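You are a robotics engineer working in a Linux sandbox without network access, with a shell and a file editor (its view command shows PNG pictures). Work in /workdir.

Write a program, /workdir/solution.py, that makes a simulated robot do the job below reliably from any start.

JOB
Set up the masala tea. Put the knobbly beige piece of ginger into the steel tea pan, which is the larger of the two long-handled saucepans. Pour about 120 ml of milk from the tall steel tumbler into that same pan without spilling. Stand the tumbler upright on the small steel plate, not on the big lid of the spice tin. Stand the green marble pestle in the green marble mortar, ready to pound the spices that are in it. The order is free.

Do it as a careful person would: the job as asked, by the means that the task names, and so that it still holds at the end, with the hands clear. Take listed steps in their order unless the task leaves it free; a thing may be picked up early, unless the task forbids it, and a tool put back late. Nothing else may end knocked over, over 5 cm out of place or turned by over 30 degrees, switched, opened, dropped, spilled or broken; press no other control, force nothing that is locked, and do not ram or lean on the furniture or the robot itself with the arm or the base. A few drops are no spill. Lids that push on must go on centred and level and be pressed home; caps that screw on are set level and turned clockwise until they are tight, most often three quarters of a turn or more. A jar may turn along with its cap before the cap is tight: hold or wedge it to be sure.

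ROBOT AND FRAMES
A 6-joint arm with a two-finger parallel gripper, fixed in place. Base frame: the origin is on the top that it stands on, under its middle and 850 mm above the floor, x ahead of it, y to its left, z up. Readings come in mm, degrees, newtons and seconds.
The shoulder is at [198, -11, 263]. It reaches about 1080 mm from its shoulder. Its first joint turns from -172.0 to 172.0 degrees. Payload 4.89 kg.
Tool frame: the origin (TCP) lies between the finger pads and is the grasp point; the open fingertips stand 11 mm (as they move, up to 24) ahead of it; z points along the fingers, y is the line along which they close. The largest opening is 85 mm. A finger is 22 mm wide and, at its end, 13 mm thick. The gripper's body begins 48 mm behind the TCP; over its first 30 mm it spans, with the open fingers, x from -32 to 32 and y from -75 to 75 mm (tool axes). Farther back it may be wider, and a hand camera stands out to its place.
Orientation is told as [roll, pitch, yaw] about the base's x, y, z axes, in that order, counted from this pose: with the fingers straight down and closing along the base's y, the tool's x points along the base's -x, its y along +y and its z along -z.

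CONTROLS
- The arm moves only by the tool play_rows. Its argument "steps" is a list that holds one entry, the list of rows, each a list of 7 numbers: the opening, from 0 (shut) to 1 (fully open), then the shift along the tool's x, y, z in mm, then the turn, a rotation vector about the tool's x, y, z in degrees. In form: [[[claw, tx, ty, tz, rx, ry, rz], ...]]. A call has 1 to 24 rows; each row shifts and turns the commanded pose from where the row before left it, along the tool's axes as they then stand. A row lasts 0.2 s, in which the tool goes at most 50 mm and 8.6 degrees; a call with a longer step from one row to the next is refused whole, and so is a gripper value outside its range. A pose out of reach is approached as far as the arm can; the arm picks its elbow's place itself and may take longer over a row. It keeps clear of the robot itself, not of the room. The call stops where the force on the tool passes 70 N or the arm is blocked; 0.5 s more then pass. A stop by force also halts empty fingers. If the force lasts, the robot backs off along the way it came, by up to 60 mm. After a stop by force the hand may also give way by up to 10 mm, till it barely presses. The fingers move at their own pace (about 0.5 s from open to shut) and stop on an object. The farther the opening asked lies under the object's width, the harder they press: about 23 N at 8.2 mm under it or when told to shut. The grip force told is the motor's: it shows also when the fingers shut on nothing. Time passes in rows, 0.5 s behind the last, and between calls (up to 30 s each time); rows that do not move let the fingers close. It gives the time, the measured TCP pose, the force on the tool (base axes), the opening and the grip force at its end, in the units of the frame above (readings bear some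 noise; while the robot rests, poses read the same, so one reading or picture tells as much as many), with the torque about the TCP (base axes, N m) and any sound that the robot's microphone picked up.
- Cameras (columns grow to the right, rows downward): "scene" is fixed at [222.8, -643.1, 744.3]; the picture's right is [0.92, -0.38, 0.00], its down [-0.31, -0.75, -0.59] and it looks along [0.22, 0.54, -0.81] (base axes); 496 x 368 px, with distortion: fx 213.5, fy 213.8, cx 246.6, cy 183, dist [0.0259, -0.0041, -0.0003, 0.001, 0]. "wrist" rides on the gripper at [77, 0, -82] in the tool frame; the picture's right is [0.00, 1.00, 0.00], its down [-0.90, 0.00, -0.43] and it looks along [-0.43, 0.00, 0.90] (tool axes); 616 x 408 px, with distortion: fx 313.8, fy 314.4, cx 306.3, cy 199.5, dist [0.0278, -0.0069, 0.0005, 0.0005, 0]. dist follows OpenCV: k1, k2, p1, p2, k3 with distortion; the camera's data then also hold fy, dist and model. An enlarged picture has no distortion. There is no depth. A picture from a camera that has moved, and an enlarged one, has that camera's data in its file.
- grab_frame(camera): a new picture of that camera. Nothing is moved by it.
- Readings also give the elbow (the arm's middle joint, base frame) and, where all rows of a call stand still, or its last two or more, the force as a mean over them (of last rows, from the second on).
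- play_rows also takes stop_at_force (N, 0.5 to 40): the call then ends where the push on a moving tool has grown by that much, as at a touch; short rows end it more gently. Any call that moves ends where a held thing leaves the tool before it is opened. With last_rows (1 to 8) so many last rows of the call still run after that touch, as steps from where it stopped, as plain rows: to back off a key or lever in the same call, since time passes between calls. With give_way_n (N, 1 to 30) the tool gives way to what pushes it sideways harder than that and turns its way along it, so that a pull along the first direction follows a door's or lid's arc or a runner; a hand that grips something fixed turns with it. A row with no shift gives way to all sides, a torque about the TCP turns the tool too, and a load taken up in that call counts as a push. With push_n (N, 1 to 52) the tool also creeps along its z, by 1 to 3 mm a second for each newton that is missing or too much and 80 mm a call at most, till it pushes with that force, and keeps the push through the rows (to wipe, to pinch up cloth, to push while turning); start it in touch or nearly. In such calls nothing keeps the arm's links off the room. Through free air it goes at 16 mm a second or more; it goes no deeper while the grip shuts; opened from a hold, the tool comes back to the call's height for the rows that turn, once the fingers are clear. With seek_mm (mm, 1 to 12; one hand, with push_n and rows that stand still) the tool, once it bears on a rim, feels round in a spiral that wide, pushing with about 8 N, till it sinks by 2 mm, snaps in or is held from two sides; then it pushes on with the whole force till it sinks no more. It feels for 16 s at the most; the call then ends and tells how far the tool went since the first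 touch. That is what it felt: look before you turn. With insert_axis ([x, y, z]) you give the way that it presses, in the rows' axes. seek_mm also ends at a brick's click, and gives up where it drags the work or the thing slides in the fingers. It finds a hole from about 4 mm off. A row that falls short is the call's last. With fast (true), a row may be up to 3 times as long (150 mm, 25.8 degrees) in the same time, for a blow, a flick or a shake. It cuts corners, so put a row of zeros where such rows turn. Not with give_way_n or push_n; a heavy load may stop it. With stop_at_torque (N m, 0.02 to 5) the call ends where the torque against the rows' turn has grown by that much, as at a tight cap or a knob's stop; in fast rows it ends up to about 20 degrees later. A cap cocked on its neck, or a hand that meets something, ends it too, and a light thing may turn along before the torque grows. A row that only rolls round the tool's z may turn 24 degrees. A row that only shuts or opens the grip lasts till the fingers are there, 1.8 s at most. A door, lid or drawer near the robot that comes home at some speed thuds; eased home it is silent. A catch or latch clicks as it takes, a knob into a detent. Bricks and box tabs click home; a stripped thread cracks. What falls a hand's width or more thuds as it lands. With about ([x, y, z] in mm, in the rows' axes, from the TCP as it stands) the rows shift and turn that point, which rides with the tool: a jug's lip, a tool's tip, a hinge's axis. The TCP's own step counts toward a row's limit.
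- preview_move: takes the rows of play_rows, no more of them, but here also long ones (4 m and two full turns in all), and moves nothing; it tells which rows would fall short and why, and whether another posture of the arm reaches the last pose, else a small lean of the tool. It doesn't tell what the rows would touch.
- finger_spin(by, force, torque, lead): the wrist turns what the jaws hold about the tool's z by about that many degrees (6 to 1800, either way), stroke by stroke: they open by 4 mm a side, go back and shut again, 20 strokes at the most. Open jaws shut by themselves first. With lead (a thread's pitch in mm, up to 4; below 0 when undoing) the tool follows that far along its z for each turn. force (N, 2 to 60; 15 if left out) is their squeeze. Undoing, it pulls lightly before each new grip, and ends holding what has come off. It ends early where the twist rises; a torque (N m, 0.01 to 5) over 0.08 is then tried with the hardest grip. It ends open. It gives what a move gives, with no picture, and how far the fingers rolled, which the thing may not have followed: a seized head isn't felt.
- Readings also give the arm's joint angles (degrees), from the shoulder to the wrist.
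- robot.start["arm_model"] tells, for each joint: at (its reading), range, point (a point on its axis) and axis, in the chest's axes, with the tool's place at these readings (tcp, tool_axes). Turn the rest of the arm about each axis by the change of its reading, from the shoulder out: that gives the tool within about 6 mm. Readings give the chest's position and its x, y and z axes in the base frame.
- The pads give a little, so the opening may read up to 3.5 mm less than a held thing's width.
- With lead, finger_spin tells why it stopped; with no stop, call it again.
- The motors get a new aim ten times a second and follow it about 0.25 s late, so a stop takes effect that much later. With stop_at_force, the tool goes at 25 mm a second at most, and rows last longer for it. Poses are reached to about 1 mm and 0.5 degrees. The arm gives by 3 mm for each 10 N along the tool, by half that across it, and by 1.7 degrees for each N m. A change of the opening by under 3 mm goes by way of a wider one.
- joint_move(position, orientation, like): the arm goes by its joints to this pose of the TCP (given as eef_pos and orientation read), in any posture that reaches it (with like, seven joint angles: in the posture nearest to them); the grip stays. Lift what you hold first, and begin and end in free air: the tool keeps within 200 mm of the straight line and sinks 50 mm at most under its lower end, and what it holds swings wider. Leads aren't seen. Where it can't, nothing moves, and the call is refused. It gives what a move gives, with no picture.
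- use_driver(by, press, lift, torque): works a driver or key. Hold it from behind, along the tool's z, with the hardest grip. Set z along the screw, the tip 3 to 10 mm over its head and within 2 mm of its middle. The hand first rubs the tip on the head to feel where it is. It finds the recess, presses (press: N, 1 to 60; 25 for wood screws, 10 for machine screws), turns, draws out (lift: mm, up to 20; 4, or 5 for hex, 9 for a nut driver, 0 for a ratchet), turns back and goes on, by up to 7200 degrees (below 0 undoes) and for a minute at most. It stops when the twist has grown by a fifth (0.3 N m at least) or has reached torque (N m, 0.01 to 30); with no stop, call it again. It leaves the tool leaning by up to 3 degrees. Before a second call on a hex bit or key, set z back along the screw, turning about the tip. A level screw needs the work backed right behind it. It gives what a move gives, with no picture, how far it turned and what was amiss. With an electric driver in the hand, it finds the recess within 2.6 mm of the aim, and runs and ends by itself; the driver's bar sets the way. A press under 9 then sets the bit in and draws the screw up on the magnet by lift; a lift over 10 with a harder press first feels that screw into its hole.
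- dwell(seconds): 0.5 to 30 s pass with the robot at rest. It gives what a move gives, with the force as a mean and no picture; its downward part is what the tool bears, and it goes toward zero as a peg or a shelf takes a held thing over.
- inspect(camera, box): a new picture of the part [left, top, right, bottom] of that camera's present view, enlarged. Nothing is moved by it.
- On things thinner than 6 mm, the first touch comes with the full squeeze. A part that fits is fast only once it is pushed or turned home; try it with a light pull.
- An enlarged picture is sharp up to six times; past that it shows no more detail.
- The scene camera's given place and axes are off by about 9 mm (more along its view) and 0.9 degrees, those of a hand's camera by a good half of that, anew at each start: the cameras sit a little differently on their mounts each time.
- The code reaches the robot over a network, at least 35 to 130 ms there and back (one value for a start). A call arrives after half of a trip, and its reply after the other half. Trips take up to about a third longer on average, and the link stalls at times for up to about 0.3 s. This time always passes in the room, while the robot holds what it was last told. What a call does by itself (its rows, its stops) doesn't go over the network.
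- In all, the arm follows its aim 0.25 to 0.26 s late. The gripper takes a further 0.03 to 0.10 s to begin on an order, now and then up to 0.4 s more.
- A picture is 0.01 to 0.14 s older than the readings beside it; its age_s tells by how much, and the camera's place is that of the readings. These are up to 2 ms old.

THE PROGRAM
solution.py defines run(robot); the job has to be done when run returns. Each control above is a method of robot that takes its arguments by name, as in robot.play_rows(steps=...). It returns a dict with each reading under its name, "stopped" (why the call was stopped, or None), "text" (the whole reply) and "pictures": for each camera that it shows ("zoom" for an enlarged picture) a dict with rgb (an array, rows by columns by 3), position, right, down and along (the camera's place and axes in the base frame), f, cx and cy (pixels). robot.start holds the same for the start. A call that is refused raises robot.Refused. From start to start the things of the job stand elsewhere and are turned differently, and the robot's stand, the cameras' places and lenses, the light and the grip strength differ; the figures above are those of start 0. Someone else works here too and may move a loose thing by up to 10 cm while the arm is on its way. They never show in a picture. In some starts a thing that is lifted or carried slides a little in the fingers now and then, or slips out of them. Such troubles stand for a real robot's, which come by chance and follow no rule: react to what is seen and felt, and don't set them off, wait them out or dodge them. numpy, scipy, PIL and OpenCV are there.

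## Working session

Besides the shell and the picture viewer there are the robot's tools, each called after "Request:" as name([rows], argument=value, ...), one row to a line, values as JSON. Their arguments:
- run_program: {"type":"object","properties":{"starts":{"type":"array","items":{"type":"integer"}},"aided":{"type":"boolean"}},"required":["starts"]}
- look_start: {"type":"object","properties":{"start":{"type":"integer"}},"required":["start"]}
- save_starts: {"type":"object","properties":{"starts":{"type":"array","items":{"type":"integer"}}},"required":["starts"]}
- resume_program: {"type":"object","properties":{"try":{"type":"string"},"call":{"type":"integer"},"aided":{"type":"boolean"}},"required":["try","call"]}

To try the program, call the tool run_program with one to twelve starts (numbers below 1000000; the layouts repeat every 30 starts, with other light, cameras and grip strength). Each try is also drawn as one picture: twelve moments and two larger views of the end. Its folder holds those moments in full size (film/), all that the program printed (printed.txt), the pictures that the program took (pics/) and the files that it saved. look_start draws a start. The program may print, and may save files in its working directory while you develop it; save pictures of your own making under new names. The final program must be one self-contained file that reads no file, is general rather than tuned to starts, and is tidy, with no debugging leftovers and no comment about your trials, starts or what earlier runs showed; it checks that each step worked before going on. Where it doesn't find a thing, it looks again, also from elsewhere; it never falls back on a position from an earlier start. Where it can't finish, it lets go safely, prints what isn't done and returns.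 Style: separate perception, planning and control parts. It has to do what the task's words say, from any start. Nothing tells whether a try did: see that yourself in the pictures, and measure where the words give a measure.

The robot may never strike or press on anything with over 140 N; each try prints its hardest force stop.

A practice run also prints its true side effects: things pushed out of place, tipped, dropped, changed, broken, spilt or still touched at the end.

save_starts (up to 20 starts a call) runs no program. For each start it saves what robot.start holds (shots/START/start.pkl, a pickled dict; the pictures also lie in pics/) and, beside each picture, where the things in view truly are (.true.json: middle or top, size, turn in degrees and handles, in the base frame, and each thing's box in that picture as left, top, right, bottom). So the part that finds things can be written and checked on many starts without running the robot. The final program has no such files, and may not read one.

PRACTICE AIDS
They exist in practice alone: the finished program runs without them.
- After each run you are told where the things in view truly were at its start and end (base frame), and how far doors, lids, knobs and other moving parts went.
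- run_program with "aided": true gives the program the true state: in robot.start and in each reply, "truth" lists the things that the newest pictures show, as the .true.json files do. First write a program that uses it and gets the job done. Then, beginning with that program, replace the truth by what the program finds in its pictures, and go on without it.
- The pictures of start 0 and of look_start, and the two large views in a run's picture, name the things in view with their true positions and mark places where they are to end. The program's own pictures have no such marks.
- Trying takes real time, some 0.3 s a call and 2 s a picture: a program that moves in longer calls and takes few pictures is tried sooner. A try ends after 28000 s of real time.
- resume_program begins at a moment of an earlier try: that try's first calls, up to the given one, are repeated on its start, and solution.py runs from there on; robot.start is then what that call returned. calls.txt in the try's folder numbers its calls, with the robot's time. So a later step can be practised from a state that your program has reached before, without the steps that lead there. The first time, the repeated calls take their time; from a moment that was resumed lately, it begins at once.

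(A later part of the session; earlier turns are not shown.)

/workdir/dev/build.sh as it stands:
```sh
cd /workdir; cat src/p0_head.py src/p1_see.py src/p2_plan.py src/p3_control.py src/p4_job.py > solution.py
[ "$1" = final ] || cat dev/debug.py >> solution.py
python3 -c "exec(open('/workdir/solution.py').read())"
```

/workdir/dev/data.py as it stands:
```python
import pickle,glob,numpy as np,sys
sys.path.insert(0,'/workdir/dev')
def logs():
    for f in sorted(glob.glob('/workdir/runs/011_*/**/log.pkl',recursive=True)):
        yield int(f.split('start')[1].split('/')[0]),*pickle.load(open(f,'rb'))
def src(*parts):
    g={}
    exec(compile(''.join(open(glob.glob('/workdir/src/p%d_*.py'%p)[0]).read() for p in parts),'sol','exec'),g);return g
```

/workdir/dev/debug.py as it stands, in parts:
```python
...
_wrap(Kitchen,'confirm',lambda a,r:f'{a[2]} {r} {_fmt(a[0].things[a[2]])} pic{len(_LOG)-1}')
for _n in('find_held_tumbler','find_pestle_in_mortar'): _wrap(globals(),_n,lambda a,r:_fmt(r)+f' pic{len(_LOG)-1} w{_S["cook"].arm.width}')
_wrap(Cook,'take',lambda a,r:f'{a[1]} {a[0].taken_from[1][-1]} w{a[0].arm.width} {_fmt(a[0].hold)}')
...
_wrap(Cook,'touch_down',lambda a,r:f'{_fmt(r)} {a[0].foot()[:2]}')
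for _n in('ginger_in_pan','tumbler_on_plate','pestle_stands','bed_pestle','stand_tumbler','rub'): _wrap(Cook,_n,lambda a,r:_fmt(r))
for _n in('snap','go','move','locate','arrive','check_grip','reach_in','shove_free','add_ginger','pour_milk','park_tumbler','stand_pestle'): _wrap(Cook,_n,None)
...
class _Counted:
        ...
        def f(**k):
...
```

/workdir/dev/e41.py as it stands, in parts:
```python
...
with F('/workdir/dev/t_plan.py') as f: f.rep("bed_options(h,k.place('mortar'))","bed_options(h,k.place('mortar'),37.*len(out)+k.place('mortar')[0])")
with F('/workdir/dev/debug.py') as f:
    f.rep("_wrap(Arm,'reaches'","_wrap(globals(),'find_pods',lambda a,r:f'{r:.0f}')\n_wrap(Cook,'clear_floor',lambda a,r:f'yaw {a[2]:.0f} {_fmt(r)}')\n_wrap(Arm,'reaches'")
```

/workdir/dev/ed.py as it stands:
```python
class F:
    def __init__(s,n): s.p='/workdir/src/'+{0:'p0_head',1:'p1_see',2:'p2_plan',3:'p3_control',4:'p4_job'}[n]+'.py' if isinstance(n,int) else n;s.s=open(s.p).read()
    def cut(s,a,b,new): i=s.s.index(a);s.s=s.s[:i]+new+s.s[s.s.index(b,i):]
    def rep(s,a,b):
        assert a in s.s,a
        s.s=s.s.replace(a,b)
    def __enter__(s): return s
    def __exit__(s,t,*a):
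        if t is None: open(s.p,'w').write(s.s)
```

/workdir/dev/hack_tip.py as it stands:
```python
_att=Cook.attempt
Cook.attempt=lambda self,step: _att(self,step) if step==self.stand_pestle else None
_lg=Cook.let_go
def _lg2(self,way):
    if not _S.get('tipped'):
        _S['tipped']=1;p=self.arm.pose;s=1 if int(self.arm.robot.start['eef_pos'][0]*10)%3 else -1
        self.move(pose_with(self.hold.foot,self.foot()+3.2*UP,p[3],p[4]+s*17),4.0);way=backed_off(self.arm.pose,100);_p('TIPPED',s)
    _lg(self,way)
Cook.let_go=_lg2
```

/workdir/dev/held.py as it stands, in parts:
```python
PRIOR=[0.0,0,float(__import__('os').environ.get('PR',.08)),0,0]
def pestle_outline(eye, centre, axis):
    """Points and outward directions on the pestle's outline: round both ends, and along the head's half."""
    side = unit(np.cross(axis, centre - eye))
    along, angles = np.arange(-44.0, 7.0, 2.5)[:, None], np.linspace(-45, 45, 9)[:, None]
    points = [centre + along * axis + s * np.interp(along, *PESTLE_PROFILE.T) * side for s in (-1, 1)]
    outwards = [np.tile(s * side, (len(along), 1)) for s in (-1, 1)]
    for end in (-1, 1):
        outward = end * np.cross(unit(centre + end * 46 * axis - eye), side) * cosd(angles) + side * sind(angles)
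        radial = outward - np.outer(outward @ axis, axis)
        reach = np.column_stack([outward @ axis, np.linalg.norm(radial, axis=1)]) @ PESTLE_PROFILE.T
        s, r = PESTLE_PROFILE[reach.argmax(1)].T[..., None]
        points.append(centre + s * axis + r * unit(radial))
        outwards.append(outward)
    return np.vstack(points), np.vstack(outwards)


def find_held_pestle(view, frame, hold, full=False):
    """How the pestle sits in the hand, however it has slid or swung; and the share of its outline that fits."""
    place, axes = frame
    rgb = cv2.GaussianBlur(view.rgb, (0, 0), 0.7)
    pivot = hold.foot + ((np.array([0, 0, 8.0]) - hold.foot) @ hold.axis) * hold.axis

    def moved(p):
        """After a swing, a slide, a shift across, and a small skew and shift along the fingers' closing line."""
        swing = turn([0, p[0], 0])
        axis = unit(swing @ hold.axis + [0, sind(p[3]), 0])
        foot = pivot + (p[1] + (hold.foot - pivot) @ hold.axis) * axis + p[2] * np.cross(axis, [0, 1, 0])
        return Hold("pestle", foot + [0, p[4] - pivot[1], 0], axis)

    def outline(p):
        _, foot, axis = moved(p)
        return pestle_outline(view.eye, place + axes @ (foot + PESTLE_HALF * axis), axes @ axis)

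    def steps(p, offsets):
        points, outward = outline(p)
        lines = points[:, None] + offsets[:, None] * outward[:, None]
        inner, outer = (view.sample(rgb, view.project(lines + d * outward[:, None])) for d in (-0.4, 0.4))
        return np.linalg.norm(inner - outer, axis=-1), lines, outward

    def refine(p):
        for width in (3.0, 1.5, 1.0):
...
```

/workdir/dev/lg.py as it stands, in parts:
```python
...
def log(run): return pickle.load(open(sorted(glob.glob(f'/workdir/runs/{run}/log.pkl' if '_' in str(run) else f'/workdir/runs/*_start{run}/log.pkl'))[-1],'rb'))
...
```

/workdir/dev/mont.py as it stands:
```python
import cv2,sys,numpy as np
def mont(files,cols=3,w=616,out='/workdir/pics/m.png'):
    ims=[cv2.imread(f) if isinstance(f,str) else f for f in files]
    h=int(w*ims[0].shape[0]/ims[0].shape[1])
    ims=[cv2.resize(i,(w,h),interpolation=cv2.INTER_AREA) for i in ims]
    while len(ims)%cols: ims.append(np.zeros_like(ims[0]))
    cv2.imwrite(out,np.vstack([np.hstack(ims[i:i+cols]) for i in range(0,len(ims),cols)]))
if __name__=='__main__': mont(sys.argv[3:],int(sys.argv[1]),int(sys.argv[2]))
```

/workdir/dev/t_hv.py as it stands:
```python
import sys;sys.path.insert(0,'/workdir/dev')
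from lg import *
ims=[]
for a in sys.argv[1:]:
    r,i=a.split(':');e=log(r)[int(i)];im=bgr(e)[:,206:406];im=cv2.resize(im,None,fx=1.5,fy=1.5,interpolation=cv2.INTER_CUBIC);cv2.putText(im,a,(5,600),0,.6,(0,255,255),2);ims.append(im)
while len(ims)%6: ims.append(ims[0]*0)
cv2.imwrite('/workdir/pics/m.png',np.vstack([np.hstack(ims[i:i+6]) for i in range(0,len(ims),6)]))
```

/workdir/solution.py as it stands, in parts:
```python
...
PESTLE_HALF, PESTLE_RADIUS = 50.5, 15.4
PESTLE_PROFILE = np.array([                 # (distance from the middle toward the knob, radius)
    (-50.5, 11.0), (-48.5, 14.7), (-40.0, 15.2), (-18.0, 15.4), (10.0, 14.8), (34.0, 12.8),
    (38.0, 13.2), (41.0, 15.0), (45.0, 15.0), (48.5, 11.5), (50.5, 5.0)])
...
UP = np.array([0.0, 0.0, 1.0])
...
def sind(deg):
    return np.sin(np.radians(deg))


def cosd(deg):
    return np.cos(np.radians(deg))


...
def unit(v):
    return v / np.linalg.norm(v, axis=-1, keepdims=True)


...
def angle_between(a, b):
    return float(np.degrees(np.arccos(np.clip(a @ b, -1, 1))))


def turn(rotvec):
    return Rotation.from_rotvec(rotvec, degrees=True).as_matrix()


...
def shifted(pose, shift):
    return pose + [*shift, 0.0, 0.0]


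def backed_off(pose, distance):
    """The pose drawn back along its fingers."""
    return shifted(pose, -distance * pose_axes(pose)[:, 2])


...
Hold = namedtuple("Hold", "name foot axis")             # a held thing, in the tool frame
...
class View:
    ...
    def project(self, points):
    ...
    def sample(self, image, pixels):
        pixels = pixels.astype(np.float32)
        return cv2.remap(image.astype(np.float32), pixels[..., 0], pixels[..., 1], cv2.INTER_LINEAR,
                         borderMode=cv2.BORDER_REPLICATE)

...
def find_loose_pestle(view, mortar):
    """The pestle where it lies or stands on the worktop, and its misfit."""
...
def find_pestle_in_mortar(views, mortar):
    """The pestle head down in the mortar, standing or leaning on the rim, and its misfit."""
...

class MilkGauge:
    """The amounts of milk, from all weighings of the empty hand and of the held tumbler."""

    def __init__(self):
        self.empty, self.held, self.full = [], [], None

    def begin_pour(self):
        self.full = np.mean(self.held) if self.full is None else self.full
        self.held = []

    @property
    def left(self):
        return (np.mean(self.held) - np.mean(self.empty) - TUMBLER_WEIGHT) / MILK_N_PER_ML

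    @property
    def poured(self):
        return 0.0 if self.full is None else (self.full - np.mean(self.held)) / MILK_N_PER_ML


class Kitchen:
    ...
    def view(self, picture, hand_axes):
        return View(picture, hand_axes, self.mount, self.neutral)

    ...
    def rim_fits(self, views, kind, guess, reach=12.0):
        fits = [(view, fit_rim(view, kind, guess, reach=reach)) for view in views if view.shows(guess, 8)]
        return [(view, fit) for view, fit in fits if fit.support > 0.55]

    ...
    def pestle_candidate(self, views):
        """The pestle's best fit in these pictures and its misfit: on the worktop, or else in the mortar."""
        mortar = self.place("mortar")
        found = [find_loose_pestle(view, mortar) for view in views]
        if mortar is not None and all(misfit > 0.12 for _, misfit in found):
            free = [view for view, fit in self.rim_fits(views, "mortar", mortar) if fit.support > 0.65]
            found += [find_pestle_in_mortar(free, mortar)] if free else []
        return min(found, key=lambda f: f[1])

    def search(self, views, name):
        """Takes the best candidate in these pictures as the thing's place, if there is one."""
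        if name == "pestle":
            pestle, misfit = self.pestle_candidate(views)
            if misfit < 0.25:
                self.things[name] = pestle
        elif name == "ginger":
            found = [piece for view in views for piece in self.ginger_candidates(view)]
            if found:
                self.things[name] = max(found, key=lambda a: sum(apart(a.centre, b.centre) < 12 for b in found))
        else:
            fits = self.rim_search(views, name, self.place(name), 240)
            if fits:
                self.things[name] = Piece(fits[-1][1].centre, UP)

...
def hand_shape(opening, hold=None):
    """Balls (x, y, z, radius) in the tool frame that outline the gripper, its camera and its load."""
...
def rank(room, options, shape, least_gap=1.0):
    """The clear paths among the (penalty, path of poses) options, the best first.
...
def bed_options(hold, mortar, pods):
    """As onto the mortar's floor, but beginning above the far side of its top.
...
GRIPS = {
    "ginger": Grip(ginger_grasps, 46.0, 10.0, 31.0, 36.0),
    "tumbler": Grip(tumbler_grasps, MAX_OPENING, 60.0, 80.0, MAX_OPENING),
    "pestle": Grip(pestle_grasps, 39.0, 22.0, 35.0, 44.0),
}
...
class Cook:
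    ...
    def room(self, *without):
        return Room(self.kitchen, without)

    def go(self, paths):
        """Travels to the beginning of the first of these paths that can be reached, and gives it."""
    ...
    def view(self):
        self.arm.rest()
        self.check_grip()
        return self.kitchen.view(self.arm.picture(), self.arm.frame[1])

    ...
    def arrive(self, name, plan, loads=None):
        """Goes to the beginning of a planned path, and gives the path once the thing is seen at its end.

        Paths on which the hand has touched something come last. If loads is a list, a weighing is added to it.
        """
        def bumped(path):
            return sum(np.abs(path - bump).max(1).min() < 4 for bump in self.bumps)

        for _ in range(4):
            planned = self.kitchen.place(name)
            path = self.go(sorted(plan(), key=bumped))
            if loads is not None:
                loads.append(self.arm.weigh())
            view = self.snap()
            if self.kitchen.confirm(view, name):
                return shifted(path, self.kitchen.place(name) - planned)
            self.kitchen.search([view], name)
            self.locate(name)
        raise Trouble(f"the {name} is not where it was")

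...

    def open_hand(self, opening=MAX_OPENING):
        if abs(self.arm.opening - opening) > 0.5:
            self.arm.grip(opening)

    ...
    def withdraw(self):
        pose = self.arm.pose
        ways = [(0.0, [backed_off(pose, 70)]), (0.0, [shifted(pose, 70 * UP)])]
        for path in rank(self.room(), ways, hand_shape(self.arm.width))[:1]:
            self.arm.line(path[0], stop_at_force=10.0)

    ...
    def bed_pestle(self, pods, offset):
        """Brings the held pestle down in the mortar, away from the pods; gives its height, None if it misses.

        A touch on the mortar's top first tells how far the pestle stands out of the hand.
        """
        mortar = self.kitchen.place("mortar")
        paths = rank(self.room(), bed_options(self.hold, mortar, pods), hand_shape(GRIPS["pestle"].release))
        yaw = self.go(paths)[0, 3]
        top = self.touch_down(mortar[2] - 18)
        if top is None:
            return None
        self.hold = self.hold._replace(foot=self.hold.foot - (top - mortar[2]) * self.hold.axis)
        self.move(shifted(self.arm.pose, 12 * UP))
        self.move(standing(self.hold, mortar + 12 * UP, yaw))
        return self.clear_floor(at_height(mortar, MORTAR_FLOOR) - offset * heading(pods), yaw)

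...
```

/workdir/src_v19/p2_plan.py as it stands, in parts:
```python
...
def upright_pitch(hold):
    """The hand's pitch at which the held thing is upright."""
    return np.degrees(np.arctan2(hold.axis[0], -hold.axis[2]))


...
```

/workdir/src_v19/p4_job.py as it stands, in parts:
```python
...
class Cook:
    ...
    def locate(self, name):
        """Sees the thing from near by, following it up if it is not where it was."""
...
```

```bash
cd /workdir/dev; python3 - <<'E'
from ed import F
with F(1) as f:
    f.rep('''class MilkGauge:''','''def pestle_outline(eye, centre, axis):
    """Points on the pestle's outline and their outward directions: along the head's half, then round both ends."""
    side = unit(np.cross(axis, centre - eye))
    along, angles = np.arange(-44.0, 7.0, 2.5)[:, None], np.linspace(-45, 45, 9)[:, None]
    points = [centre + along * axis + s * np.interp(along, *PESTLE_PROFILE.T) * side for s in (-1, 1)]
    outwards = [np.tile(s * side, (len(along), 1)) for s in (-1, 1)]
    for end in (-1, 1):
        outward = end * np.cross(unit(centre + end * 46 * axis - eye), side) * cosd(angles) + side * sind(angles)
        radial = outward - np.outer(outward @ axis, axis)
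        reach = np.column_stack([outward @ axis, np.linalg.norm(radial, axis=1)]) @ PESTLE_PROFILE.T
        s, radius = PESTLE_PROFILE[reach.argmax(1)].T[..., None]
        points.append(centre + s * axis + radius * unit(radial))
        outwards.append(outward)
    return np.vstack(points), np.vstack(outwards)


def find_held_pestle(view, frame, hold):
    """How the pestle sits in the hand, however it has slid or swung; and the share of its outline that fits."""
    place, axes = frame
    rgb = cv2.GaussianBlur(view.rgb, (0, 0), 0.7)
    to_pads = ([0.0, 0.0, 8.0] - hold.foot) @ hold.axis
    pads = (hold.foot + to_pads * hold.axis) * [1, 0, 1]

    def moved(swing, slide, across, skew, aside):
        axis = unit(turn([0, swing, 0]) @ hold.axis + [0, sind(skew), 0])
        return pads + (slide - to_pads) * axis + across * np.cross(axis, [0, 1, 0]) + [0, aside, 0], axis

    def outline(p):
        foot, axis = moved(*p)
        return pestle_outline(view.eye, place + axes @ (foot + PESTLE_HALF * axis), axes @ axis)

    def edges_near(p, width):
        """The sharpest change of colour near each point of the outline: its size, place and normal."""
        points, outward = outline(p)
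        lines = points[:, None] + np.linspace(-width, width, 41)[:, None] * outward[:, None]
        inner, outer = (view.sample(rgb, view.project(lines + d * outward[:, None])) for d in (-0.4, 0.4))
        steps = np.linalg.norm(inner - outer, axis=-1)
        edges = lines[np.arange(len(lines)), steps.argmax(1)]
        rays = unit(edges - view.eye)
        return steps.max(1), edges, unit(outward - rays * (outward * rays).sum(1, keepdims=True))

    def sharpness(p):
        steps = np.sqrt(edges_near(p, 1.2)[0])
        return steps[:-18].mean() + steps[-18:].mean()

    def refine(p):
        for width in (3.0, 1.5, 1.0):
            _, edges, normals = edges_near(p, width)
            fit = optimize.least_squares(lambda q: np.append(((outline(q)[0] - edges) * normals).sum(1), 0.15 * q[2]),
                                         p, loss="cauchy", f_scale=width / 4)
            p = fit.x
        return (np.abs(fit.fun[:-1]) < 0.5).mean(), tuple(p)

    starts = [np.array([swing, slide, 0, 0, 0]) + 0.01 for swing in range(-44, 25, 2) for slide in range(-20, 13, 2)]
    support, best = max(refine(p) for p in [np.full(5, 0.01), *sorted(starts, key=sharpness)[-3:]])
    foot, axis = moved(*best)
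    return Hold("pestle", foot * [1, 0, 1], unit(axis * [1, 0, 1])), support


class MilkGauge:''')
    f.cut('''        """The pestle's best fit in these pictures and its misfit''','''    def search(self''','''        """The pestle's best fit in these pictures and its misfit: on the worktop, or else in the mortar.

        Where it leans out of the mortar, it can look as if it stood behind it.
        """
        mortar = self.place("mortar")
        loose, misfit = min((find_loose_pestle(view, mortar) for view in views), key=lambda found: found[1])
        if mortar is not None and (misfit > 0.12 or loose.axis[2] > 0.5):
            free = [view for view, fit in self.rim_fits(views, "mortar", mortar) if fit.support > 0.65]
            inside = find_pestle_in_mortar(free, mortar) if free else (None, 1.0)
            if inside[1] < max(misfit, 0.12):
                return inside
        return loose, misfit

''')
with F(4) as f:
    f.rep('''    def open_hand(self''','''    def track_pestle(self, view):
        """Takes from the picture how the pestle sits in the fingers, if it has clearly shifted; True if so."""
        hold, support = find_held_pestle(view, self.arm.frame, self.hold)
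        has_shifted = support > 0.8 and (angle_between(hold.axis, self.hold.axis) > 4.5
                                         or np.linalg.norm(hold.foot - self.hold.foot) > 5.5)
        if has_shifted:
            self.hold = hold
        return has_shifted

    def open_hand(self''')
    f.rep('''        paths = rank(self.room(), bed_options(self.hold, mortar, pods), hand_shape(GRIPS["pestle"].release))
        yaw = self.go(paths)[0, 3]
        top =''','''        for _ in range(4):
            paths = rank(self.room(), bed_options(self.hold, mortar, pods), hand_shape(GRIPS["pestle"].release))
            yaw = self.go(paths)[0, 3]
            if not self.track_pestle(self.view()):
                break
        else:
            return None
        top =''')
    f.rep('''        ways = [(0.0, [backed_off(pose, 70)]), (0.0, [shifted(pose, 70 * UP)])]
''','''        ways = [(0.0, [backed_off(pose, 70)])]
        ways += [(2 * abs(nod), [shifted(pose, 70 * UP) + [0, 0, 0, 0, nod]]) for nod in (0, 15, -15, 30, -30)]
''')
with F('/workdir/dev/debug.py') as f:
    f.rep("for _n in('find_held_tumbler',","for _n in('find_held_tumbler','find_held_pestle',")
    f.rep("'stand_tumbler','rub')","'stand_tumbler','rub','track_pestle')")
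E
cd ..; sh dev/build.sh; cat dev/hack_tip.py >> solution.py
```

```text
(no output)
```

Request:
run_program(starts=[183,186,190,191,196,200,201,208], aided=true)

```text
start 183: the program ran to its end; ended at 358 s after 207 calls; force stops 0; side effects: none; picture: runs/036_start183/film.png
truly, at the start (base frame, mm): ginger piece middle [637.0, -692.0, 7.0], turned 7.0 degrees; steel tea pan middle [772.0, -461.0, 176.0], turned 135.0 degrees; tall steel tumbler middle [322.0, -256.0, 53.0], turned 129.0 degrees; small steel plate middle [295.0, -90.0, 7.0], turned 60.0 degrees; marble pestle middle [562.0, -513.0, 15.0], turned -89.0 degrees; marble mortar middle [497.0, -493.0, 27.0], turned -45.0 degrees
truly, at the end (base frame, mm): ginger piece middle [637.0, -692.0, 7.0], turned 7.0 degrees; steel tea pan middle [772.0, -461.0, 176.0], turned 135.0 degrees; tall steel tumbler middle [322.0, -256.0, 53.0], turned 129.0 degrees; small steel plate middle [295.0, -90.0, 7.0], turned 60.0 degrees; marble pestle middle [501.0, -494.0, 68.0], turned -20.0 degrees; marble mortar middle [497.0, -493.0, 27.0], turned -45.0 degrees; cardamom pod middle [502.0, -467.0, 24.0], turned 153.0 degrees; small steel cup middle [481.0, -276.0, 15.0], turned -45.0 degrees; left burner knob middle [692.0, -628.0, 56.0], turned to 0.0 degrees (shut 0.0, open 165.0)
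truly, parts that move: left burner knob turns from 0 (shut) to 165 (open) degrees: 0 at the start, 0 to 0 on the way, 0 at the end
calls 207 pics 30 cpu 57 t 357.5

start 186: the program ran to its end; ended at 321 s after 187 calls; force stops 0; side effects: none; picture: runs/036_start186/film.png
truly, at the start (base frame, mm): ginger piece middle [663.0, 61.0, 7.0], turned 22.0 degrees; steel tea pan middle [872.0, 220.0, 176.0], turned 180.0 degrees; tall steel tumbler middle [350.0, -55.0, 53.0], turned 116.0 degrees; small steel plate middle [360.0, 122.0, 7.0], turned 138.0 degrees; marble pestle middle [760.0, 35.0, 15.0], turned -44.0 degrees; marble mortar middle [688.0, -99.0, 27.0], turned -59.0 degrees
truly, at the end (base frame, mm): ginger piece middle [663.0, 61.0, 7.0], turned 22.0 degrees; steel tea pan middle [872.0, 220.0, 176.0], turned 180.0 degrees; tall steel tumbler middle [350.0, -55.0, 53.0], turned 116.0 degrees; small steel plate middle [360.0, 122.0, 7.0], turned 138.0 degrees; marble pestle middle [686.0, -93.0, 68.0], turned 89.0 degrees; marble mortar middle [688.0, -99.0, 27.0], turned -59.0 degrees; cardamom pod middle [703.0, -83.0, 21.0], turned -97.0 degrees; cardamom pod middle [680.0, -74.0, 23.0], turned -177.0 degrees; clove middle [669.0, -82.0, 22.0], turned 84.0 degrees; clove middle [704.0, -111.0, 20.0], turned 122.0 degrees; clove middle [664.0, -90.0, 22.0], turned 62.0 degrees; left burner knob middle [933.0, 45.0, 56.0], turned to 0.0 degrees (shut 0.0, open 165.0); small steel cup middle [535.0, 145.0, 15.0], turned 0.0 degrees; left pan support middle [951.0, 223.0, 103.0], turned -2.0 degrees; gas stove middle [1094.0, 209.0, 56.0], turned -2.0 degrees
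truly, parts that move: left burner knob turns from 0 (shut) to 165 (open) degrees: 0 at the start, 0 to 0 on the way, 0 at the end
calls 187 pics 28 cpu 33 t 321.3

start 190: the program ran to its end; ended at 1164 s after 651 calls; force stops 0; side effects: none; picture: runs/036_start190/film.png
truly, at the start (base frame, mm): ginger piece middle [850.0, -45.0, 7.0], turned -152.0 degrees; steel tea pan middle [872.0, 220.0, 176.0], turned 180.0 degrees; tall steel tumbler middle [344.0, -70.0, 53.0], turned 113.0 degrees; small steel plate middle [239.0, 234.0, 7.0], turned 107.0 degrees; marble pestle middle [760.0, 35.0, 15.0], turned -44.0 degrees; marble mortar middle [640.0, -7.0, 27.0], turned -171.0 degrees
truly, at the end (base frame, mm): ginger piece middle [850.0, -45.0, 7.0], turned -152.0 degrees; steel tea pan middle [872.0, 220.0, 176.0], turned 180.0 degrees; tall steel tumbler middle [344.0, -70.0, 53.0], turned 113.0 degrees; small steel plate middle [239.0, 234.0, 7.0], turned 107.0 degrees; marble pestle middle [640.0, -3.0, 68.0], turned 147.0 degrees; marble mortar middle [640.0, -7.0, 27.0], turned -171.0 degrees; clove middle [632.0, 20.0, 24.0], turned 3.0 degrees; cardamom pod middle [631.0, 15.0, 22.0], turned 19.0 degrees; clove middle [619.0, 12.0, 24.0], turned 54.0 degrees; rice grain middle [666.0, 109.0, 1.0], turned -144.0 degrees; clove middle [621.0, 5.0, 21.0], turned 70.0 degrees; cardamom pod middle [645.0, -29.0, 22.0], turned -174.0 degrees; left burner knob middle [933.0, 45.0, 56.0], turned to 0.0 degrees (shut 0.0, open 165.0); peppercorn middle [544.0, 149.0, 6.0], turned -98.0 degrees; peppercorn middle [536.0, 133.0, 6.0], turned -160.0 degrees; small steel cup middle [535.0, 145.0, 15.0], turned 0.0 degrees
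truly, parts that move: left burner knob turns from 0 (shut) to 165 (open) degrees: 0 at the start, 0 to 0 on the way, 0 at the end
calls 651 pics 102 cpu 147 t 1163.6

start 191: the program ran to its end; ended at 315 s after 195 calls; force stops 0; side effects: none; picture: runs/036_start191/film.png
truly, at the start (base frame, mm): ginger piece middle [360.0, -491.0, 7.0], turned -73.0 degrees; steel tea pan middle [772.0, -461.0, 176.0], turned 135.0 degrees; tall steel tumbler middle [269.0, -370.0, 53.0], turned 71.0 degrees; small steel plate middle [361.0, -116.0, 7.0], turned 3.0 degrees; marble pestle middle [426.0, -571.0, 15.0], turned -70.0 degrees; marble mortar middle [453.0, -459.0, 27.0], turned -45.0 degrees
truly, at the end (base frame, mm): ginger piece middle [360.0, -491.0, 7.0], turned -73.0 degrees; steel tea pan middle [772.0, -461.0, 176.0], turned 135.0 degrees; tall steel tumbler middle [269.0, -370.0, 53.0], turned 71.0 degrees; small steel plate middle [361.0, -116.0, 7.0], turned 3.0 degrees; marble pestle middle [463.0, -464.0, 68.0], turned 172.0 degrees; marble mortar middle [453.0, -459.0, 27.0], turned -45.0 degrees; clove middle [435.0, -469.0, 21.0], turned 31.0 degrees; clove middle [437.0, -459.0, 19.0], turned 92.0 degrees; clove middle [440.0, -451.0, 19.0], turned 109.0 degrees; cardamom pod middle [441.0, -443.0, 21.0], turned 162.0 degrees; left burner knob middle [692.0, -628.0, 56.0], turned to 0.0 degrees (shut 0.0, open 165.0); small steel cup middle [481.0, -276.0, 15.0], turned -45.0 degrees; left pan support middle [830.0, -514.0, 103.0], turned -47.0 degrees
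truly, parts that move: left burner knob turns from 0 (shut) to 165 (open) degrees: 0 at the start, 0 to 0 on the way, 0 at the end
calls 195 pics 28 cpu 36 t 315.1

start 196: the program ran to its end; ended at 196 s after 116 calls; force stops 0; side effects: none; picture: runs/036_start196/film.png
truly, at the start (base frame, mm): ginger piece middle [397.0, -444.0, 7.0], turned 25.0 degrees; steel tea pan middle [772.0, -461.0, 176.0], turned 135.0 degrees; tall steel tumbler middle [185.0, -295.0, 53.0], turned -105.0 degrees; small steel plate middle [378.0, -191.0, 7.0], turned -88.0 degrees; marble pestle middle [562.0, -513.0, 15.0], turned -89.0 degrees; marble mortar middle [497.0, -493.0, 27.0], turned -45.0 degrees
truly, at the end (base frame, mm): ginger piece middle [397.0, -444.0, 7.0], turned 25.0 degrees; steel tea pan middle [772.0, -461.0, 176.0], turned 135.0 degrees; tall steel tumbler middle [185.0, -295.0, 53.0], turned -105.0 degrees; small steel plate middle [378.0, -191.0, 7.0], turned -88.0 degrees; marble pestle middle [497.0, -499.0, 68.0], turned -50.0 degrees; marble mortar middle [497.0, -493.0, 27.0], turned -45.0 degrees; small steel cup middle [481.0, -276.0, 15.0], turned -45.0 degrees; left burner knob middle [692.0, -628.0, 56.0], turned to 0.0 degrees (shut 0.0, open 165.0)
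truly, parts that move: left burner knob turns from 0 (shut) to 165 (open) degrees: 0 at the start, 0 to 0 on the way, 0 at the end
calls 116 pics 18 cpu 26 t 196.4

start 200: the program ran to its end; ended at 298 s after 174 calls; force stops 0; side effects: none; picture: runs/036_start200/film.png
truly, at the start (base frame, mm): ginger piece middle [459.0, -609.0, 7.0], turned -90.0 degrees; steel tea pan middle [737.0, -426.0, 176.0], turned 135.0 degrees; tall steel tumbler middle [366.0, -313.0, 53.0], turned 55.0 degrees; small steel plate middle [322.0, -97.0, 7.0], turned 77.0 degrees; marble pestle middle [527.0, -478.0, 15.0], turned -89.0 degrees; marble mortar middle [379.0, -522.0, 27.0], turned 18.0 degrees
truly, at the end (base frame, mm): ginger piece middle [459.0, -609.0, 7.0], turned -90.0 degrees; steel tea pan middle [737.0, -426.0, 176.0], turned 135.0 degrees; tall steel tumbler middle [366.0, -313.0, 53.0], turned 55.0 degrees; small steel plate middle [322.0, -97.0, 7.0], turned 77.0 degrees; marble pestle middle [383.0, -516.0, 68.0], turned 111.0 degrees; marble mortar middle [379.0, -522.0, 27.0], turned 18.0 degrees; clove middle [370.0, -538.0, 20.0], turned 160.0 degrees; clove middle [386.0, -543.0, 21.0], turned 70.0 degrees; clove middle [357.0, -521.0, 21.0], turned -139.0 degrees; cardamom pod middle [354.0, -517.0, 23.0], turned -136.0 degrees; cardamom pod middle [363.0, -504.0, 22.0], turned -41.0 degrees; left burner knob middle [656.0, -593.0, 56.0], turned to 0.0 degrees (shut 0.0, open 165.0); small steel cup middle [445.0, -240.0, 15.0], turned -45.0 degrees
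truly, parts that move: left burner knob turns from 0 (shut) to 165 (open) degrees: 0 at the start, 0 to 0 on the way, 0 at the end
calls 174 pics 28 cpu 44 t 297.9

start 201: the program ran to its end; ended at 361 s after 212 calls; force stops 0; side effects: none; picture: runs/036_start201/film.png
truly, at the start (base frame, mm): ginger piece middle [604.0, -386.0, 7.0], turned -98.0 degrees; steel tea pan middle [737.0, -425.0, 176.0], turned 135.0 degrees; tall steel tumbler middle [270.0, -289.0, 53.0], turned 37.0 degrees; small steel plate middle [351.0, -148.0, 7.0], turned -171.0 degrees; marble pestle middle [527.0, -478.0, 15.0], turned -89.0 degrees; marble mortar middle [345.0, -424.0, 27.0], turned -167.0 degrees; coriander cup middle [599.0, 61.0, 23.0], turned -45.0 degrees; fennel cup middle [616.0, -3.0, 23.0], turned -45.0 degrees; black pepper cup middle [552.0, 14.0, 23.0], turned -45.0 degrees; cinnamon cup middle [534.0, 79.0, 23.0], turned -45.0 degrees; round spice tin middle [552.0, 14.0, 29.0], turned -45.0 degrees; cloves cup middle [569.0, -50.0, 23.0], turned -45.0 degrees
truly, at the end (base frame, mm): ginger piece middle [604.0, -386.0, 7.0], turned -98.0 degrees; steel tea pan middle [737.0, -425.0, 176.0], turned 135.0 degrees; tall steel tumbler middle [270.0, -289.0, 53.0], turned 37.0 degrees; small steel plate middle [351.0, -148.0, 7.0], turned -171.0 degrees; marble pestle middle [351.0, -415.0, 68.0], turned -125.0 degrees; marble mortar middle [345.0, -424.0, 27.0], turned -167.0 degrees; cardamom pod middle [367.0, -439.0, 23.0], turned 40.0 degrees; cardamom pod middle [356.0, -445.0, 22.0], turned 162.0 degrees; clove middle [343.0, -446.0, 21.0], turned -18.0 degrees; clove middle [363.0, -434.0, 20.0], turned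 19.0 degrees; clove middle [365.0, -428.0, 21.0], turned -15.0 degrees; clove middle [331.0, -437.0, 20.0], turned -49.0 degrees; rice grain middle [513.0, -358.0, 1.0], turned 171.0 degrees; small steel cup middle [446.0, -240.0, 15.0], turned -45.0 degrees; peppercorn middle [446.0, -234.0, 6.0], turned -16.0 degrees; peppercorn middle [449.0, -227.0, 6.0], turned -41.0 degrees
truly, parts that move: left burner knob turns from 0 (shut) to 165 (open) degrees: 0 at the start, 0 to 0 on the way, 0 at the end; right burner knob turns from 0 (shut) to 165 (open) degrees: 0 at the start, 0 to 0 on the way, 0 at the end
calls 212 pics 31 cpu 36 t 361.0

start 208: the program ran to its end; ended at 333 s after 190 calls; force stops 0; side effects: none; picture: runs/036_start208/film.png
truly, at the start (base frame, mm): ginger piece middle [496.0, -644.0, 7.0], turned 112.0 degrees; steel tea pan middle [772.0, -461.0, 176.0], turned 135.0 degrees; tall steel tumbler middle [303.0, -387.0, 53.0], turned 158.0 degrees; small steel plate middle [351.0, -170.0, 7.0], turned 53.0 degrees; marble pestle middle [565.0, -438.0, 15.0], turned 59.0 degrees; marble mortar middle [399.0, -546.0, 27.0], turned -11.0 degrees
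truly, at the end (base frame, mm): ginger piece middle [496.0, -644.0, 7.0], turned 112.0 degrees; tall steel tumbler middle [303.0, -387.0, 53.0], turned 158.0 degrees; small steel plate middle [351.0, -170.0, 7.0], turned 53.0 degrees; marble pestle middle [401.0, -539.0, 68.0], turned -53.0 degrees; marble mortar middle [399.0, -546.0, 27.0], turned -11.0 degrees; clove middle [423.0, -540.0, 22.0], turned 96.0 degrees; clove middle [414.0, -526.0, 22.0], turned 156.0 degrees; cardamom pod middle [402.0, -521.0, 22.0], turned -33.0 degrees; left burner knob middle [692.0, -628.0, 56.0], turned to 0.0 degrees (shut 0.0, open 165.0); small steel cup middle [481.0, -276.0, 15.0], turned -45.0 degrees; left pan support middle [830.0, -514.0, 103.0], turned -47.0 degrees; gas stove middle [922.0, -626.0, 56.0], turned -47.0 degrees
truly, parts that move: left burner knob turns from 0 (shut) to 165 (open) degrees: 0 at the start, 0 to 0 on the way, 0 at the end
calls 190 pics 29 cpu 43 t 333.2
```

```bash
cd /workdir; sh dev/build.sh; for s in 183 186 190 191 200 201 208; do echo == $s; grep -E "TROUBLE|TIPPED|take|touch_down|pestle_stands|bed_pestle|SOUND|STOP|find_held" runs/036_start$s/dbg.txt | sed -E 's/^\[[0-9]*\] //; s/touch_down ([0-9.a-zN]+) .*/td \1/; s/TROUBLE in ([a-z_]+) ([a-z ]+).*/TROUBLE \2/; s/take pestle \[.*\] w/take w/; s/find_held_pestle hold foot/FH/; s/ pic.*//; s/ +/ /g' | tr '\n' '|' | cut -c1-2600; echo; done
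```

```text
== 183
take w29.5 hold foot[60.8 -0.8 46.3] up-61.9|FH[61.4 -0. 46.7] up-62.8 0.80|td 55.60|td 20.72|bed_pestle 17.34|TIPPED -1|TROUBLE the hand was stopped |pestle_stands False|take w29.4 hold foot[62.8 0.7 68.6] up-48.0|FH[63.1 0. 68.4] up-48.1 0.90|td 54.09|td 17.88|bed_pestle 17.27|pestle_stands True|

== 186
take w29.1 hold foot[52.9 -0.9 63.2] up-47.8|FH[53.2 -0. 63.6] up-47.9 0.92|td 55.57|td 21.10|bed_pestle 17.12|TIPPED 1|pestle_stands False|TROUBLE the pestle is not seen upright in the mortar |pestle_stands False|take w28.8 hold foot[61.4 -0.4 62. ] up-51.3|FH[63.5 0. 58.6] up-55.3 0.93|td 54.23|td 20.82|bed_pestle 17.35|pestle_stands True|

== 190
take w29.2 hold foot[53.4 -0.4 64. ] up-48.1|FH[51.8 -0. 66.6] up-45.8 0.93|td 55.09|td 21.20|bed_pestle 17.20|TIPPED 1|pestle_stands False|TROUBLE the pestle is not seen upright in the mortar |pestle_stands False|take w29.4 hold foot[63.3 0.3 68.2] up-48.1|FH[20. 0. 93.8] up-13.1 0.80|td None|bed_pestle None|FH[21.8 0. 93.3] up-14.0 0.78|td None|bed_pestle None|FH[73.5 -0. 57.9] up-47.0 0.68|td None|bed_pestle None|FH[63.9 0. 66.5] up-50.0 0.57|td None|bed_pestle None|FH[75. -0. 49.6] up-64.2 0.63|td None|bed_pestle None|FH[76.5 -0. 48.9] up-63.2 0.62|td None|bed_pestle None|FH[77.2 -0. 48.9] up-61.3 0.68|td None|bed_pestle None|TROUBLE the pestle does not come down in the mortar |pestle_stands False|take w29.0 hold foot[62.7 -0.5 68. ] up-48.0|FH[73.6 -0. 57.8] up-52.1 0.60|td None|bed_pestle None|FH[79.2 -0. 48.6] up-63.4 0.55|td None|bed_pestle None|FH[80.9 -0. 42. ] up-68.5 0.55|td None|bed_pestle None|FH[77.6 -0. 51.9] up-61.4 0.55|td None|bed_pestle None|FH[66.9 -0. 65.9] up-50.1 0.58|td None|bed_pestle None|FH[78.7 -0. 53. ] up-60.1 0.68|td None|bed_pestle None|FH[77.9 -0. 50.9] up-61.3 0.52|td None|bed_pestle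 None|TROUBLE the pestle does not come down in the mortar |pestle_stands False|take w29.3 hold foot[63. -1.1 68.5] up-48.2|FH[76.8 -0. 45.9] up-66.8 0.65|td None|bed_pestle None|FH[77.1 -0. 47.3] up-65.5 0.57|td None|bed_pestle None|FH[80.3 -0. 42.8] up-67.4 0.68|td None|bed_pestle None|FH[59. -0. 68.9] up-29.1 0.63|td None|bed_pestle None|FH[77.7 -0. 45.6] up-66.3 0.60|td None|bed_pestle None|FH[78.2 -0. 46.1] up-65.3 0.67|td None|bed_pestle None|FH[79.4 -0. 45.7] up-64.5 0.65|td None|bed_pestle None|TROUBLE the pestle does not come down in the mortar |pestle_stands False|take w29.0 hold foot[61.1 0.8 69.8] up-45.0|FH[62.2 0. 69.2] up-45.8 0.92|td 53.97|td 17.52|bed_pestle 17.23|pestle_stands True|

== 191
take w29.6 hold foot[48.1 0.6 59. ] up-48.2|FH[49.8 -0. 59.5] up-48.6 0.85|td 56.43|td 20.80|bed_pestle 17.22|TIPPED 1|pestle_stands False|TROUBLE the pestle is not seen upright in the mortar |pestle_stands False|take w29.2 hold foot[63.2 -1.5 68. ] up-47.8|FH[67.1 0. 65.3] up-50.0 0.85|td 55.70|td 20.41|bed_pestle 17.20|pestle_stands True|

== 200
take w29.0 hold foot[53.6 -0.1 63.8] up-48.0|FH[53. -0. 64.9] up-46.5 0.92|td 55.13|td 21.38|bed_pestle 17.28|TIPPED 1|pestle_stands False|TROUBLE the pestle is not seen upright in the mortar |pestle_stands False|take w29.6 hold foot[62.3 0.4 68.6] up-47.9|FH[60.2 -0. 70.9] up-44.4 0.95|td 54.44|td 19.10|bed_pestle 17.10|pestle_stands True|

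== 201
take w29.2 hold foot[53.5 -0.1 63.6] up-47.8|FH[53.2 -0. 62.9] up-48.2 0.95|td 54.21|td 22.28|bed_pestle 20.98|FH[54. -0. 64.4] up-49.6 0.95|td 55.64|td 19.24|bed_pestle 17.36|TIPPED 1|pestle_stands False|TROUBLE the pestle is not seen upright in the mortar |pestle_stands False|take w29.1 hold foot[63.3 -0.6 68.1] up-48.2|FH[58.3 0. 75.7] up-41.6 0.93|FH[62.2 0. 77.4] up-40.9 0.82|td 57.98|td 19.03|bed_pestle 16.99|pestle_stands True|

== 208
take w29.6 hold foot[47.8 -0. 58.5] up-48.0|FH[49.3 -0. 58.8] up-49.3 0.83|td 55.99|td 21.70|bed_pestle 17.30|TIPPED 1|pestle_stands False|TROUBLE the pestle is not seen upright in the mortar |pestle_stands False|take w29.6 hold foot[62.5 0.4 68.7] up-47.9|FH[53. -0. 77.] up-38.2 0.90|FH[52.5 -0. 78.7] up-37.0 0.80|td 54.54|td 22.60|bed_pestle 17.20|pestle_stands True|
```

```bash
cd /workdir; grep find_held_pestle runs/036_start190/dbg.txt | sed 's/.* pic//;s/ w.*//' | tr '\n' ' '; grep find_held_pestle runs/036_start183/dbg.txt | sed 's/.* pic//;s/ w.*//' | tr '\n' ' '; a=$(grep find_held_pestle runs/036_start190/dbg.txt | sed 's/.* pic//;s/ w.*//' | sed -n '2p;4p;9p'); set -- $a; b=$(grep find_held_pestle runs/036_start183/dbg.txt | sed 's/.* pic//;s/ w.*//' | head -1); python3 dev/t_hv.py 036_start190:$(($1-1)) 036_start190:$1 036_start190:$2 036_start190:$(($3-1)) 036_start190:$3 036_start183:$b;  python3 -c "
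import cv2;im=cv2.imread('pics/m.png');cv2.imwrite('pics/m.png',cv2.resize(im,None,fx=.75,fy=.75,interpolation=cv2.INTER_AREA))"
```

```text
11 25 27 29 31 33 35 37 49 51 53 55 57 59 61 73 75 77 79 81 83 85 99 15 27 
```

View /workdir/pics/m.png

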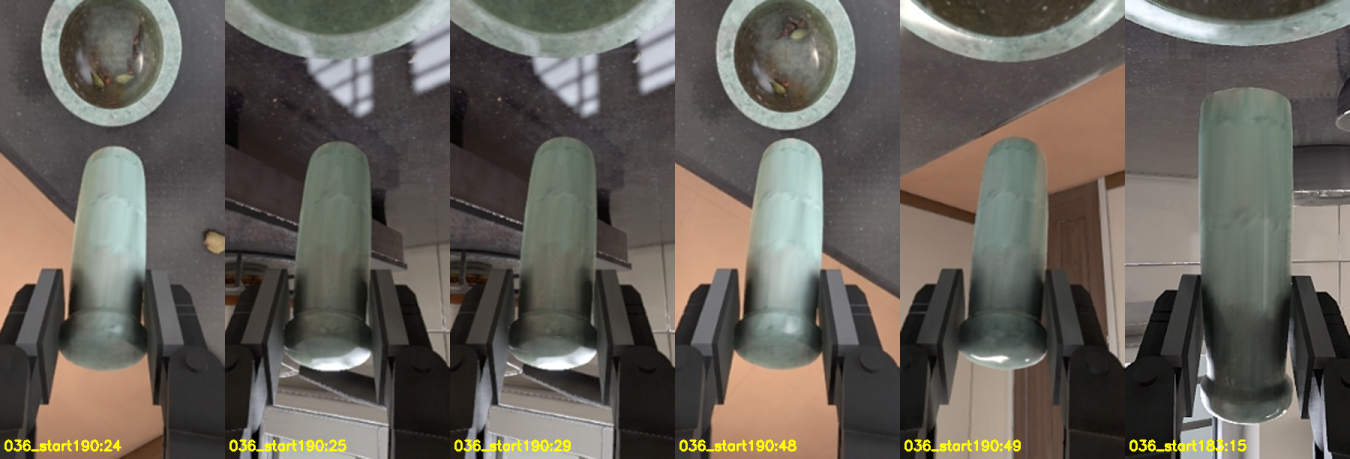

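```bash
cd /workdir; cat > dev/t_fh2.py <<'E'
import sys,glob,time;sys.path.insert(0,'/workdir/dev')
from lg import *
s=open('/workdir/src/p1_see.py').read();s=s[s.index('def pestle_outline'):s.index('class MilkGauge')]
if 'L' in sys.argv[1]: s=s.replace("cv2.GaussianBlur(view.rgb, (0, 0), 0.7)","np.log(cv2.GaussianBlur(view.rgb, (0, 0), 0.7))")
if 'S' in sys.argv[1]: s=s.replace("[swing, slide, 0, 0, 0]) + 0.01 for swing","[swing, slide, 0, skew, 0]) + 0.01 for skew in (-2.5,0,2.5) for swing")
exec(s)
for r,ids in (('036_start190',[10,11,24,25,26,29,48,49,50,51,72,73,74,75,98,99]),('036_start183',[14,15,26,27]),('036_start208',None),('036_start191',None),('036_start201',None)):
    L=log(r);o=[]
    for i,e in enumerate(L):
        if e['hold'] and e['hold'][0]=='pestle' and (ids is None or i in ids):
            h0=Hold(*e['hold']);h,sup=find_held_pestle(view(e),e['frame'],h0);o.append(f'{i}:{upright_pitch(h):.0f}({h.foot[0]:.0f},{h.foot[2]:.0f}) {sup:.2f}')
    print(sys.argv[1],r[-3:],' | '.join(o),flush=True)
E
export OMP_NUM_THREADS=1 OPENBLAS_NUM_THREADS=1
python3 dev/t_fh2.py S > /tmp/a.txt & python3 dev/t_fh2.py LS > /tmp/b.txt; wait; cat /tmp/a.txt /tmp/b.txt
```

```text
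S 190 10:-46(52,66) 0.93 | 11:-46(52,67) 0.93 | 24:-19(24,95) 0.92 | 25:-21(26,94) 0.98 | 26:-21(25,94) 1.00 | 29:-23(29,93) 0.98 | 48:-22(28,93) 1.00 | 49:-23(29,93) 0.92 | 50:-23(29,93) 0.93 | 51:-21(29,94) 0.92 | 72:-26(34,91) 0.98 | 73:-67(77,46) 0.65 | 74:-72(81,37) 0.60 | 75:-58(74,55) 0.58 | 98:-47(63,68) 0.93 | 99:-46(62,69) 0.92
S 183 14:-62(61,46) 0.98 | 15:-63(61,47) 0.80 | 26:-50(64,66) 0.93 | 27:-48(63,68) 0.90
S 208 10:-47(49,60) 0.93 | 11:-49(49,59) 0.83 | 24:-41(55,75) 0.97 | 25:-38(53,77) 0.90 | 26:-37(52,79) 0.80
S 191 10:-50(49,58) 0.95 | 11:-49(50,60) 0.85 | 24:-51(67,65) 0.92 | 25:-49(67,66) 0.87
S 201 10:-47(55,63) 0.93 | 11:-48(53,63) 0.95 | 12:-48(54,65) 0.93 | 13:-50(54,64) 0.95 | 26:-50(65,66) 0.97 | 27:-42(58,76) 0.93 | 28:-41(62,77) 0.83
LS 190 10:-46(52,66) 0.95 | 11:-45(52,66) 0.90 | 24:-18(24,94) 0.92 | 25:-19(26,93) 0.97 | 26:-20(26,93) 1.00 | 29:-22(29,92) 0.98 | 48:-21(28,93) 0.95 | 49:-19(28,94) 0.93 | 50:-23(29,92) 0.95 | 51:-22(30,92) 0.93 | 72:-25(34,91) 0.95 | 73:-68(77,45) 0.67 | 74:-35(61,69) 0.55 | 75:-66(77,48) 0.58 | 98:-46(63,68) 0.95 | 99:-44(62,71) 0.90
LS 183 14:-63(62,46) 0.97 | 15:-63(61,46) 0.77 | 26:-50(64,66) 0.92 | 27:-49(63,67) 0.88
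LS 208 10:-47(49,59) 0.95 | 11:-48(49,58) 0.83 | 24:-40(55,75) 0.95 | 25:-34(52,78) 0.88 | 26:-34(52,80) 0.77
LS 191 10:-51(50,58) 0.87 | 11:-49(50,59) 0.85 | 24:-51(67,64) 0.92 | 25:-49(67,66) 0.83
LS 201 10:-49(55,62) 0.88 | 11:-49(53,63) 0.90 | 12:-49(54,64) 0.93 | 13:-51(54,64) 0.92 | 26:-50(65,65) 0.97 | 27:-41(58,76) 0.93 | 28:-40(62,77) 0.82
```

```bash
cd /workdir/dev; python3 - <<'E'
from ed import F
with F(1) as f:
    f.cut('''    starts = [np.array([swing, slide, 0, 0, 0])''','''    foot, axis = moved(*best)''','''    starts = [max((np.array([swing, slide, 0, skew, 0]) + 0.01
                   for swing, slide, skew in product(swings, range(-16, 13, 2), (-3, 0, 3))), key=sharpness)
              for swings in np.arange(-45, 25, 2).reshape(7, 5)]
    support, best = max(refine(p) for p in [np.full(5, 0.01), *starts])
''')
with F(4) as f:
    f.rep('''            self.locate("mortar")
            height = self.bed_pestle''','''            self.track_pestle(self.locate("mortar"))
            height = self.bed_pestle''')
E
cd ..; export OMP_NUM_THREADS=1 OPENBLAS_NUM_THREADS=1
cat > dev/t_fh3.py <<'E'
import sys,glob,time;sys.path.insert(0,'/workdir/dev')
from lg import *
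o=[]
for d in sorted(glob.glob('/workdir/runs/03[0135]_start*')):
    r=d.split('/')[-1]
    try: L=log(r)
    except Exception: continue
    for e in [e for e in L if e['hold'] and e['hold'][0]=='pestle'][:1]:
        h0=Hold(*e['hold']);t=time.time();h,sup=find_held_pestle(view(e),e['frame'],h0);o.append(f'{r[-3:]}:{upright_pitch(h)-upright_pitch(h0):.1f} {np.linalg.norm(h.foot-h0.foot):.1f} {sup:.2f}')
print(' | '.join(o),time.time()-t)
E
python3 dev/t_fh2.py x > /tmp/a.txt & python3 dev/t_fh3.py > /tmp/b.txt; wait; cat /tmp/a.txt /tmp/b.txt
```

```text
x 190 10:-46(52,66) 0.95 | 11:-46(52,66) 0.95 | 24:-19(24,95) 0.90 | 25:-21(26,94) 0.98 | 26:-21(25,94) 1.00 | 29:-23(29,93) 0.98 | 48:-22(28,94) 0.98 | 49:-23(28,93) 0.93 | 50:-23(29,93) 0.93 | 51:-21(29,94) 0.92 | 72:-26(34,91) 0.98 | 73:-26(33,90) 0.98 | 74:-25(31,92) 1.00 | 75:-25(31,92) 0.98 | 98:-47(63,68) 0.93 | 99:-46(62,69) 0.92
x 183 14:-62(61,46) 0.98 | 15:-63(61,47) 0.80 | 26:-50(64,67) 0.93 | 27:-48(63,68) 0.90
x 208 10:-47(49,59) 0.93 | 11:-50(49,58) 0.83 | 24:-41(55,75) 0.97 | 25:-38(53,77) 0.90 | 26:-37(52,79) 0.78
x 191 10:-50(49,58) 0.95 | 11:-48(50,59) 0.88 | 24:-51(67,65) 0.92 | 25:-50(67,65) 0.85
x 201 10:-48(55,63) 0.97 | 11:-48(53,63) 0.97 | 12:-48(54,65) 0.93 | 13:-50(54,64) 0.93 | 26:-50(65,66) 0.97 | 27:-42(58,76) 0.93 | 28:-41(62,77) 0.83
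180:1.2 1.5 0.95 | 181:-0.1 0.7 0.90 | 182:2.3 4.2 0.95 | 187:0.2 1.9 0.90 | 189:-0.7 0.8 0.88 | 192:1.2 1.2 0.97 | 183:-0.2 0.4 0.97 | 184:-0.7 0.9 0.97 | 185:3.8 2.6 0.88 | 186:-1.8 1.7 0.90 | 188:-1.1 2.0 0.97 | 193:0.9 1.7 0.95 | 194:-0.7 0.4 0.97 | 201:-0.3 1.5 0.97 | 190:2.3 2.0 0.97 | 191:-0.2 0.4 0.95 | 193:-0.7 1.5 0.93 | 195:1.2 1.1 0.93 | 196:1.4 1.5 0.92 | 197:1.2 4.6 0.95 | 198:1.2 2.5 0.95 | 199:0.2 0.7 0.98 | 200:-0.2 1.4 0.97 | 201:7.2 12.1 0.97 | 304:-1.6 1.8 0.95 | 183:-0.4 0.4 0.97 | 186:-0.2 0.5 0.90 | 190:0.5 1.7 0.97 | 191:-0.6 0.4 0.95 | 193:0.4 0.6 0.93 | 196:-1.7 1.8 0.93 | 200:10.0 14.6 0.90 | 208:2.2 1.0 0.93 7.541269779205322
```

```bash
cd /workdir/dev; python3 - <<'E'
from ed import F
with F(1) as f:
    f.rep("cv2.remap(image.astype(np.float32), pixels","cv2.remap(np.asarray(image, np.float32), pixels")
E
cd ..; sh dev/build.sh; export OMP_NUM_THREADS=1 OPENBLAS_NUM_THREADS=1; timeout 100 python3 - <<'E'
import sys,time;sys.path.insert(0,'/workdir/dev')
from lg import *
e=log('036_start190')[73];t=time.time();print(find_held_pestle(view(e),e['frame'],Hold(*e['hold'])),time.time()-t)
E
```

```text
(Hold(name='pestle', foot=array([33.4,  0. , 90.5]), axis=array([-0.4, -0. , -0.9])), np.float64(0.9833333333333333)) 7.0102760791778564
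```

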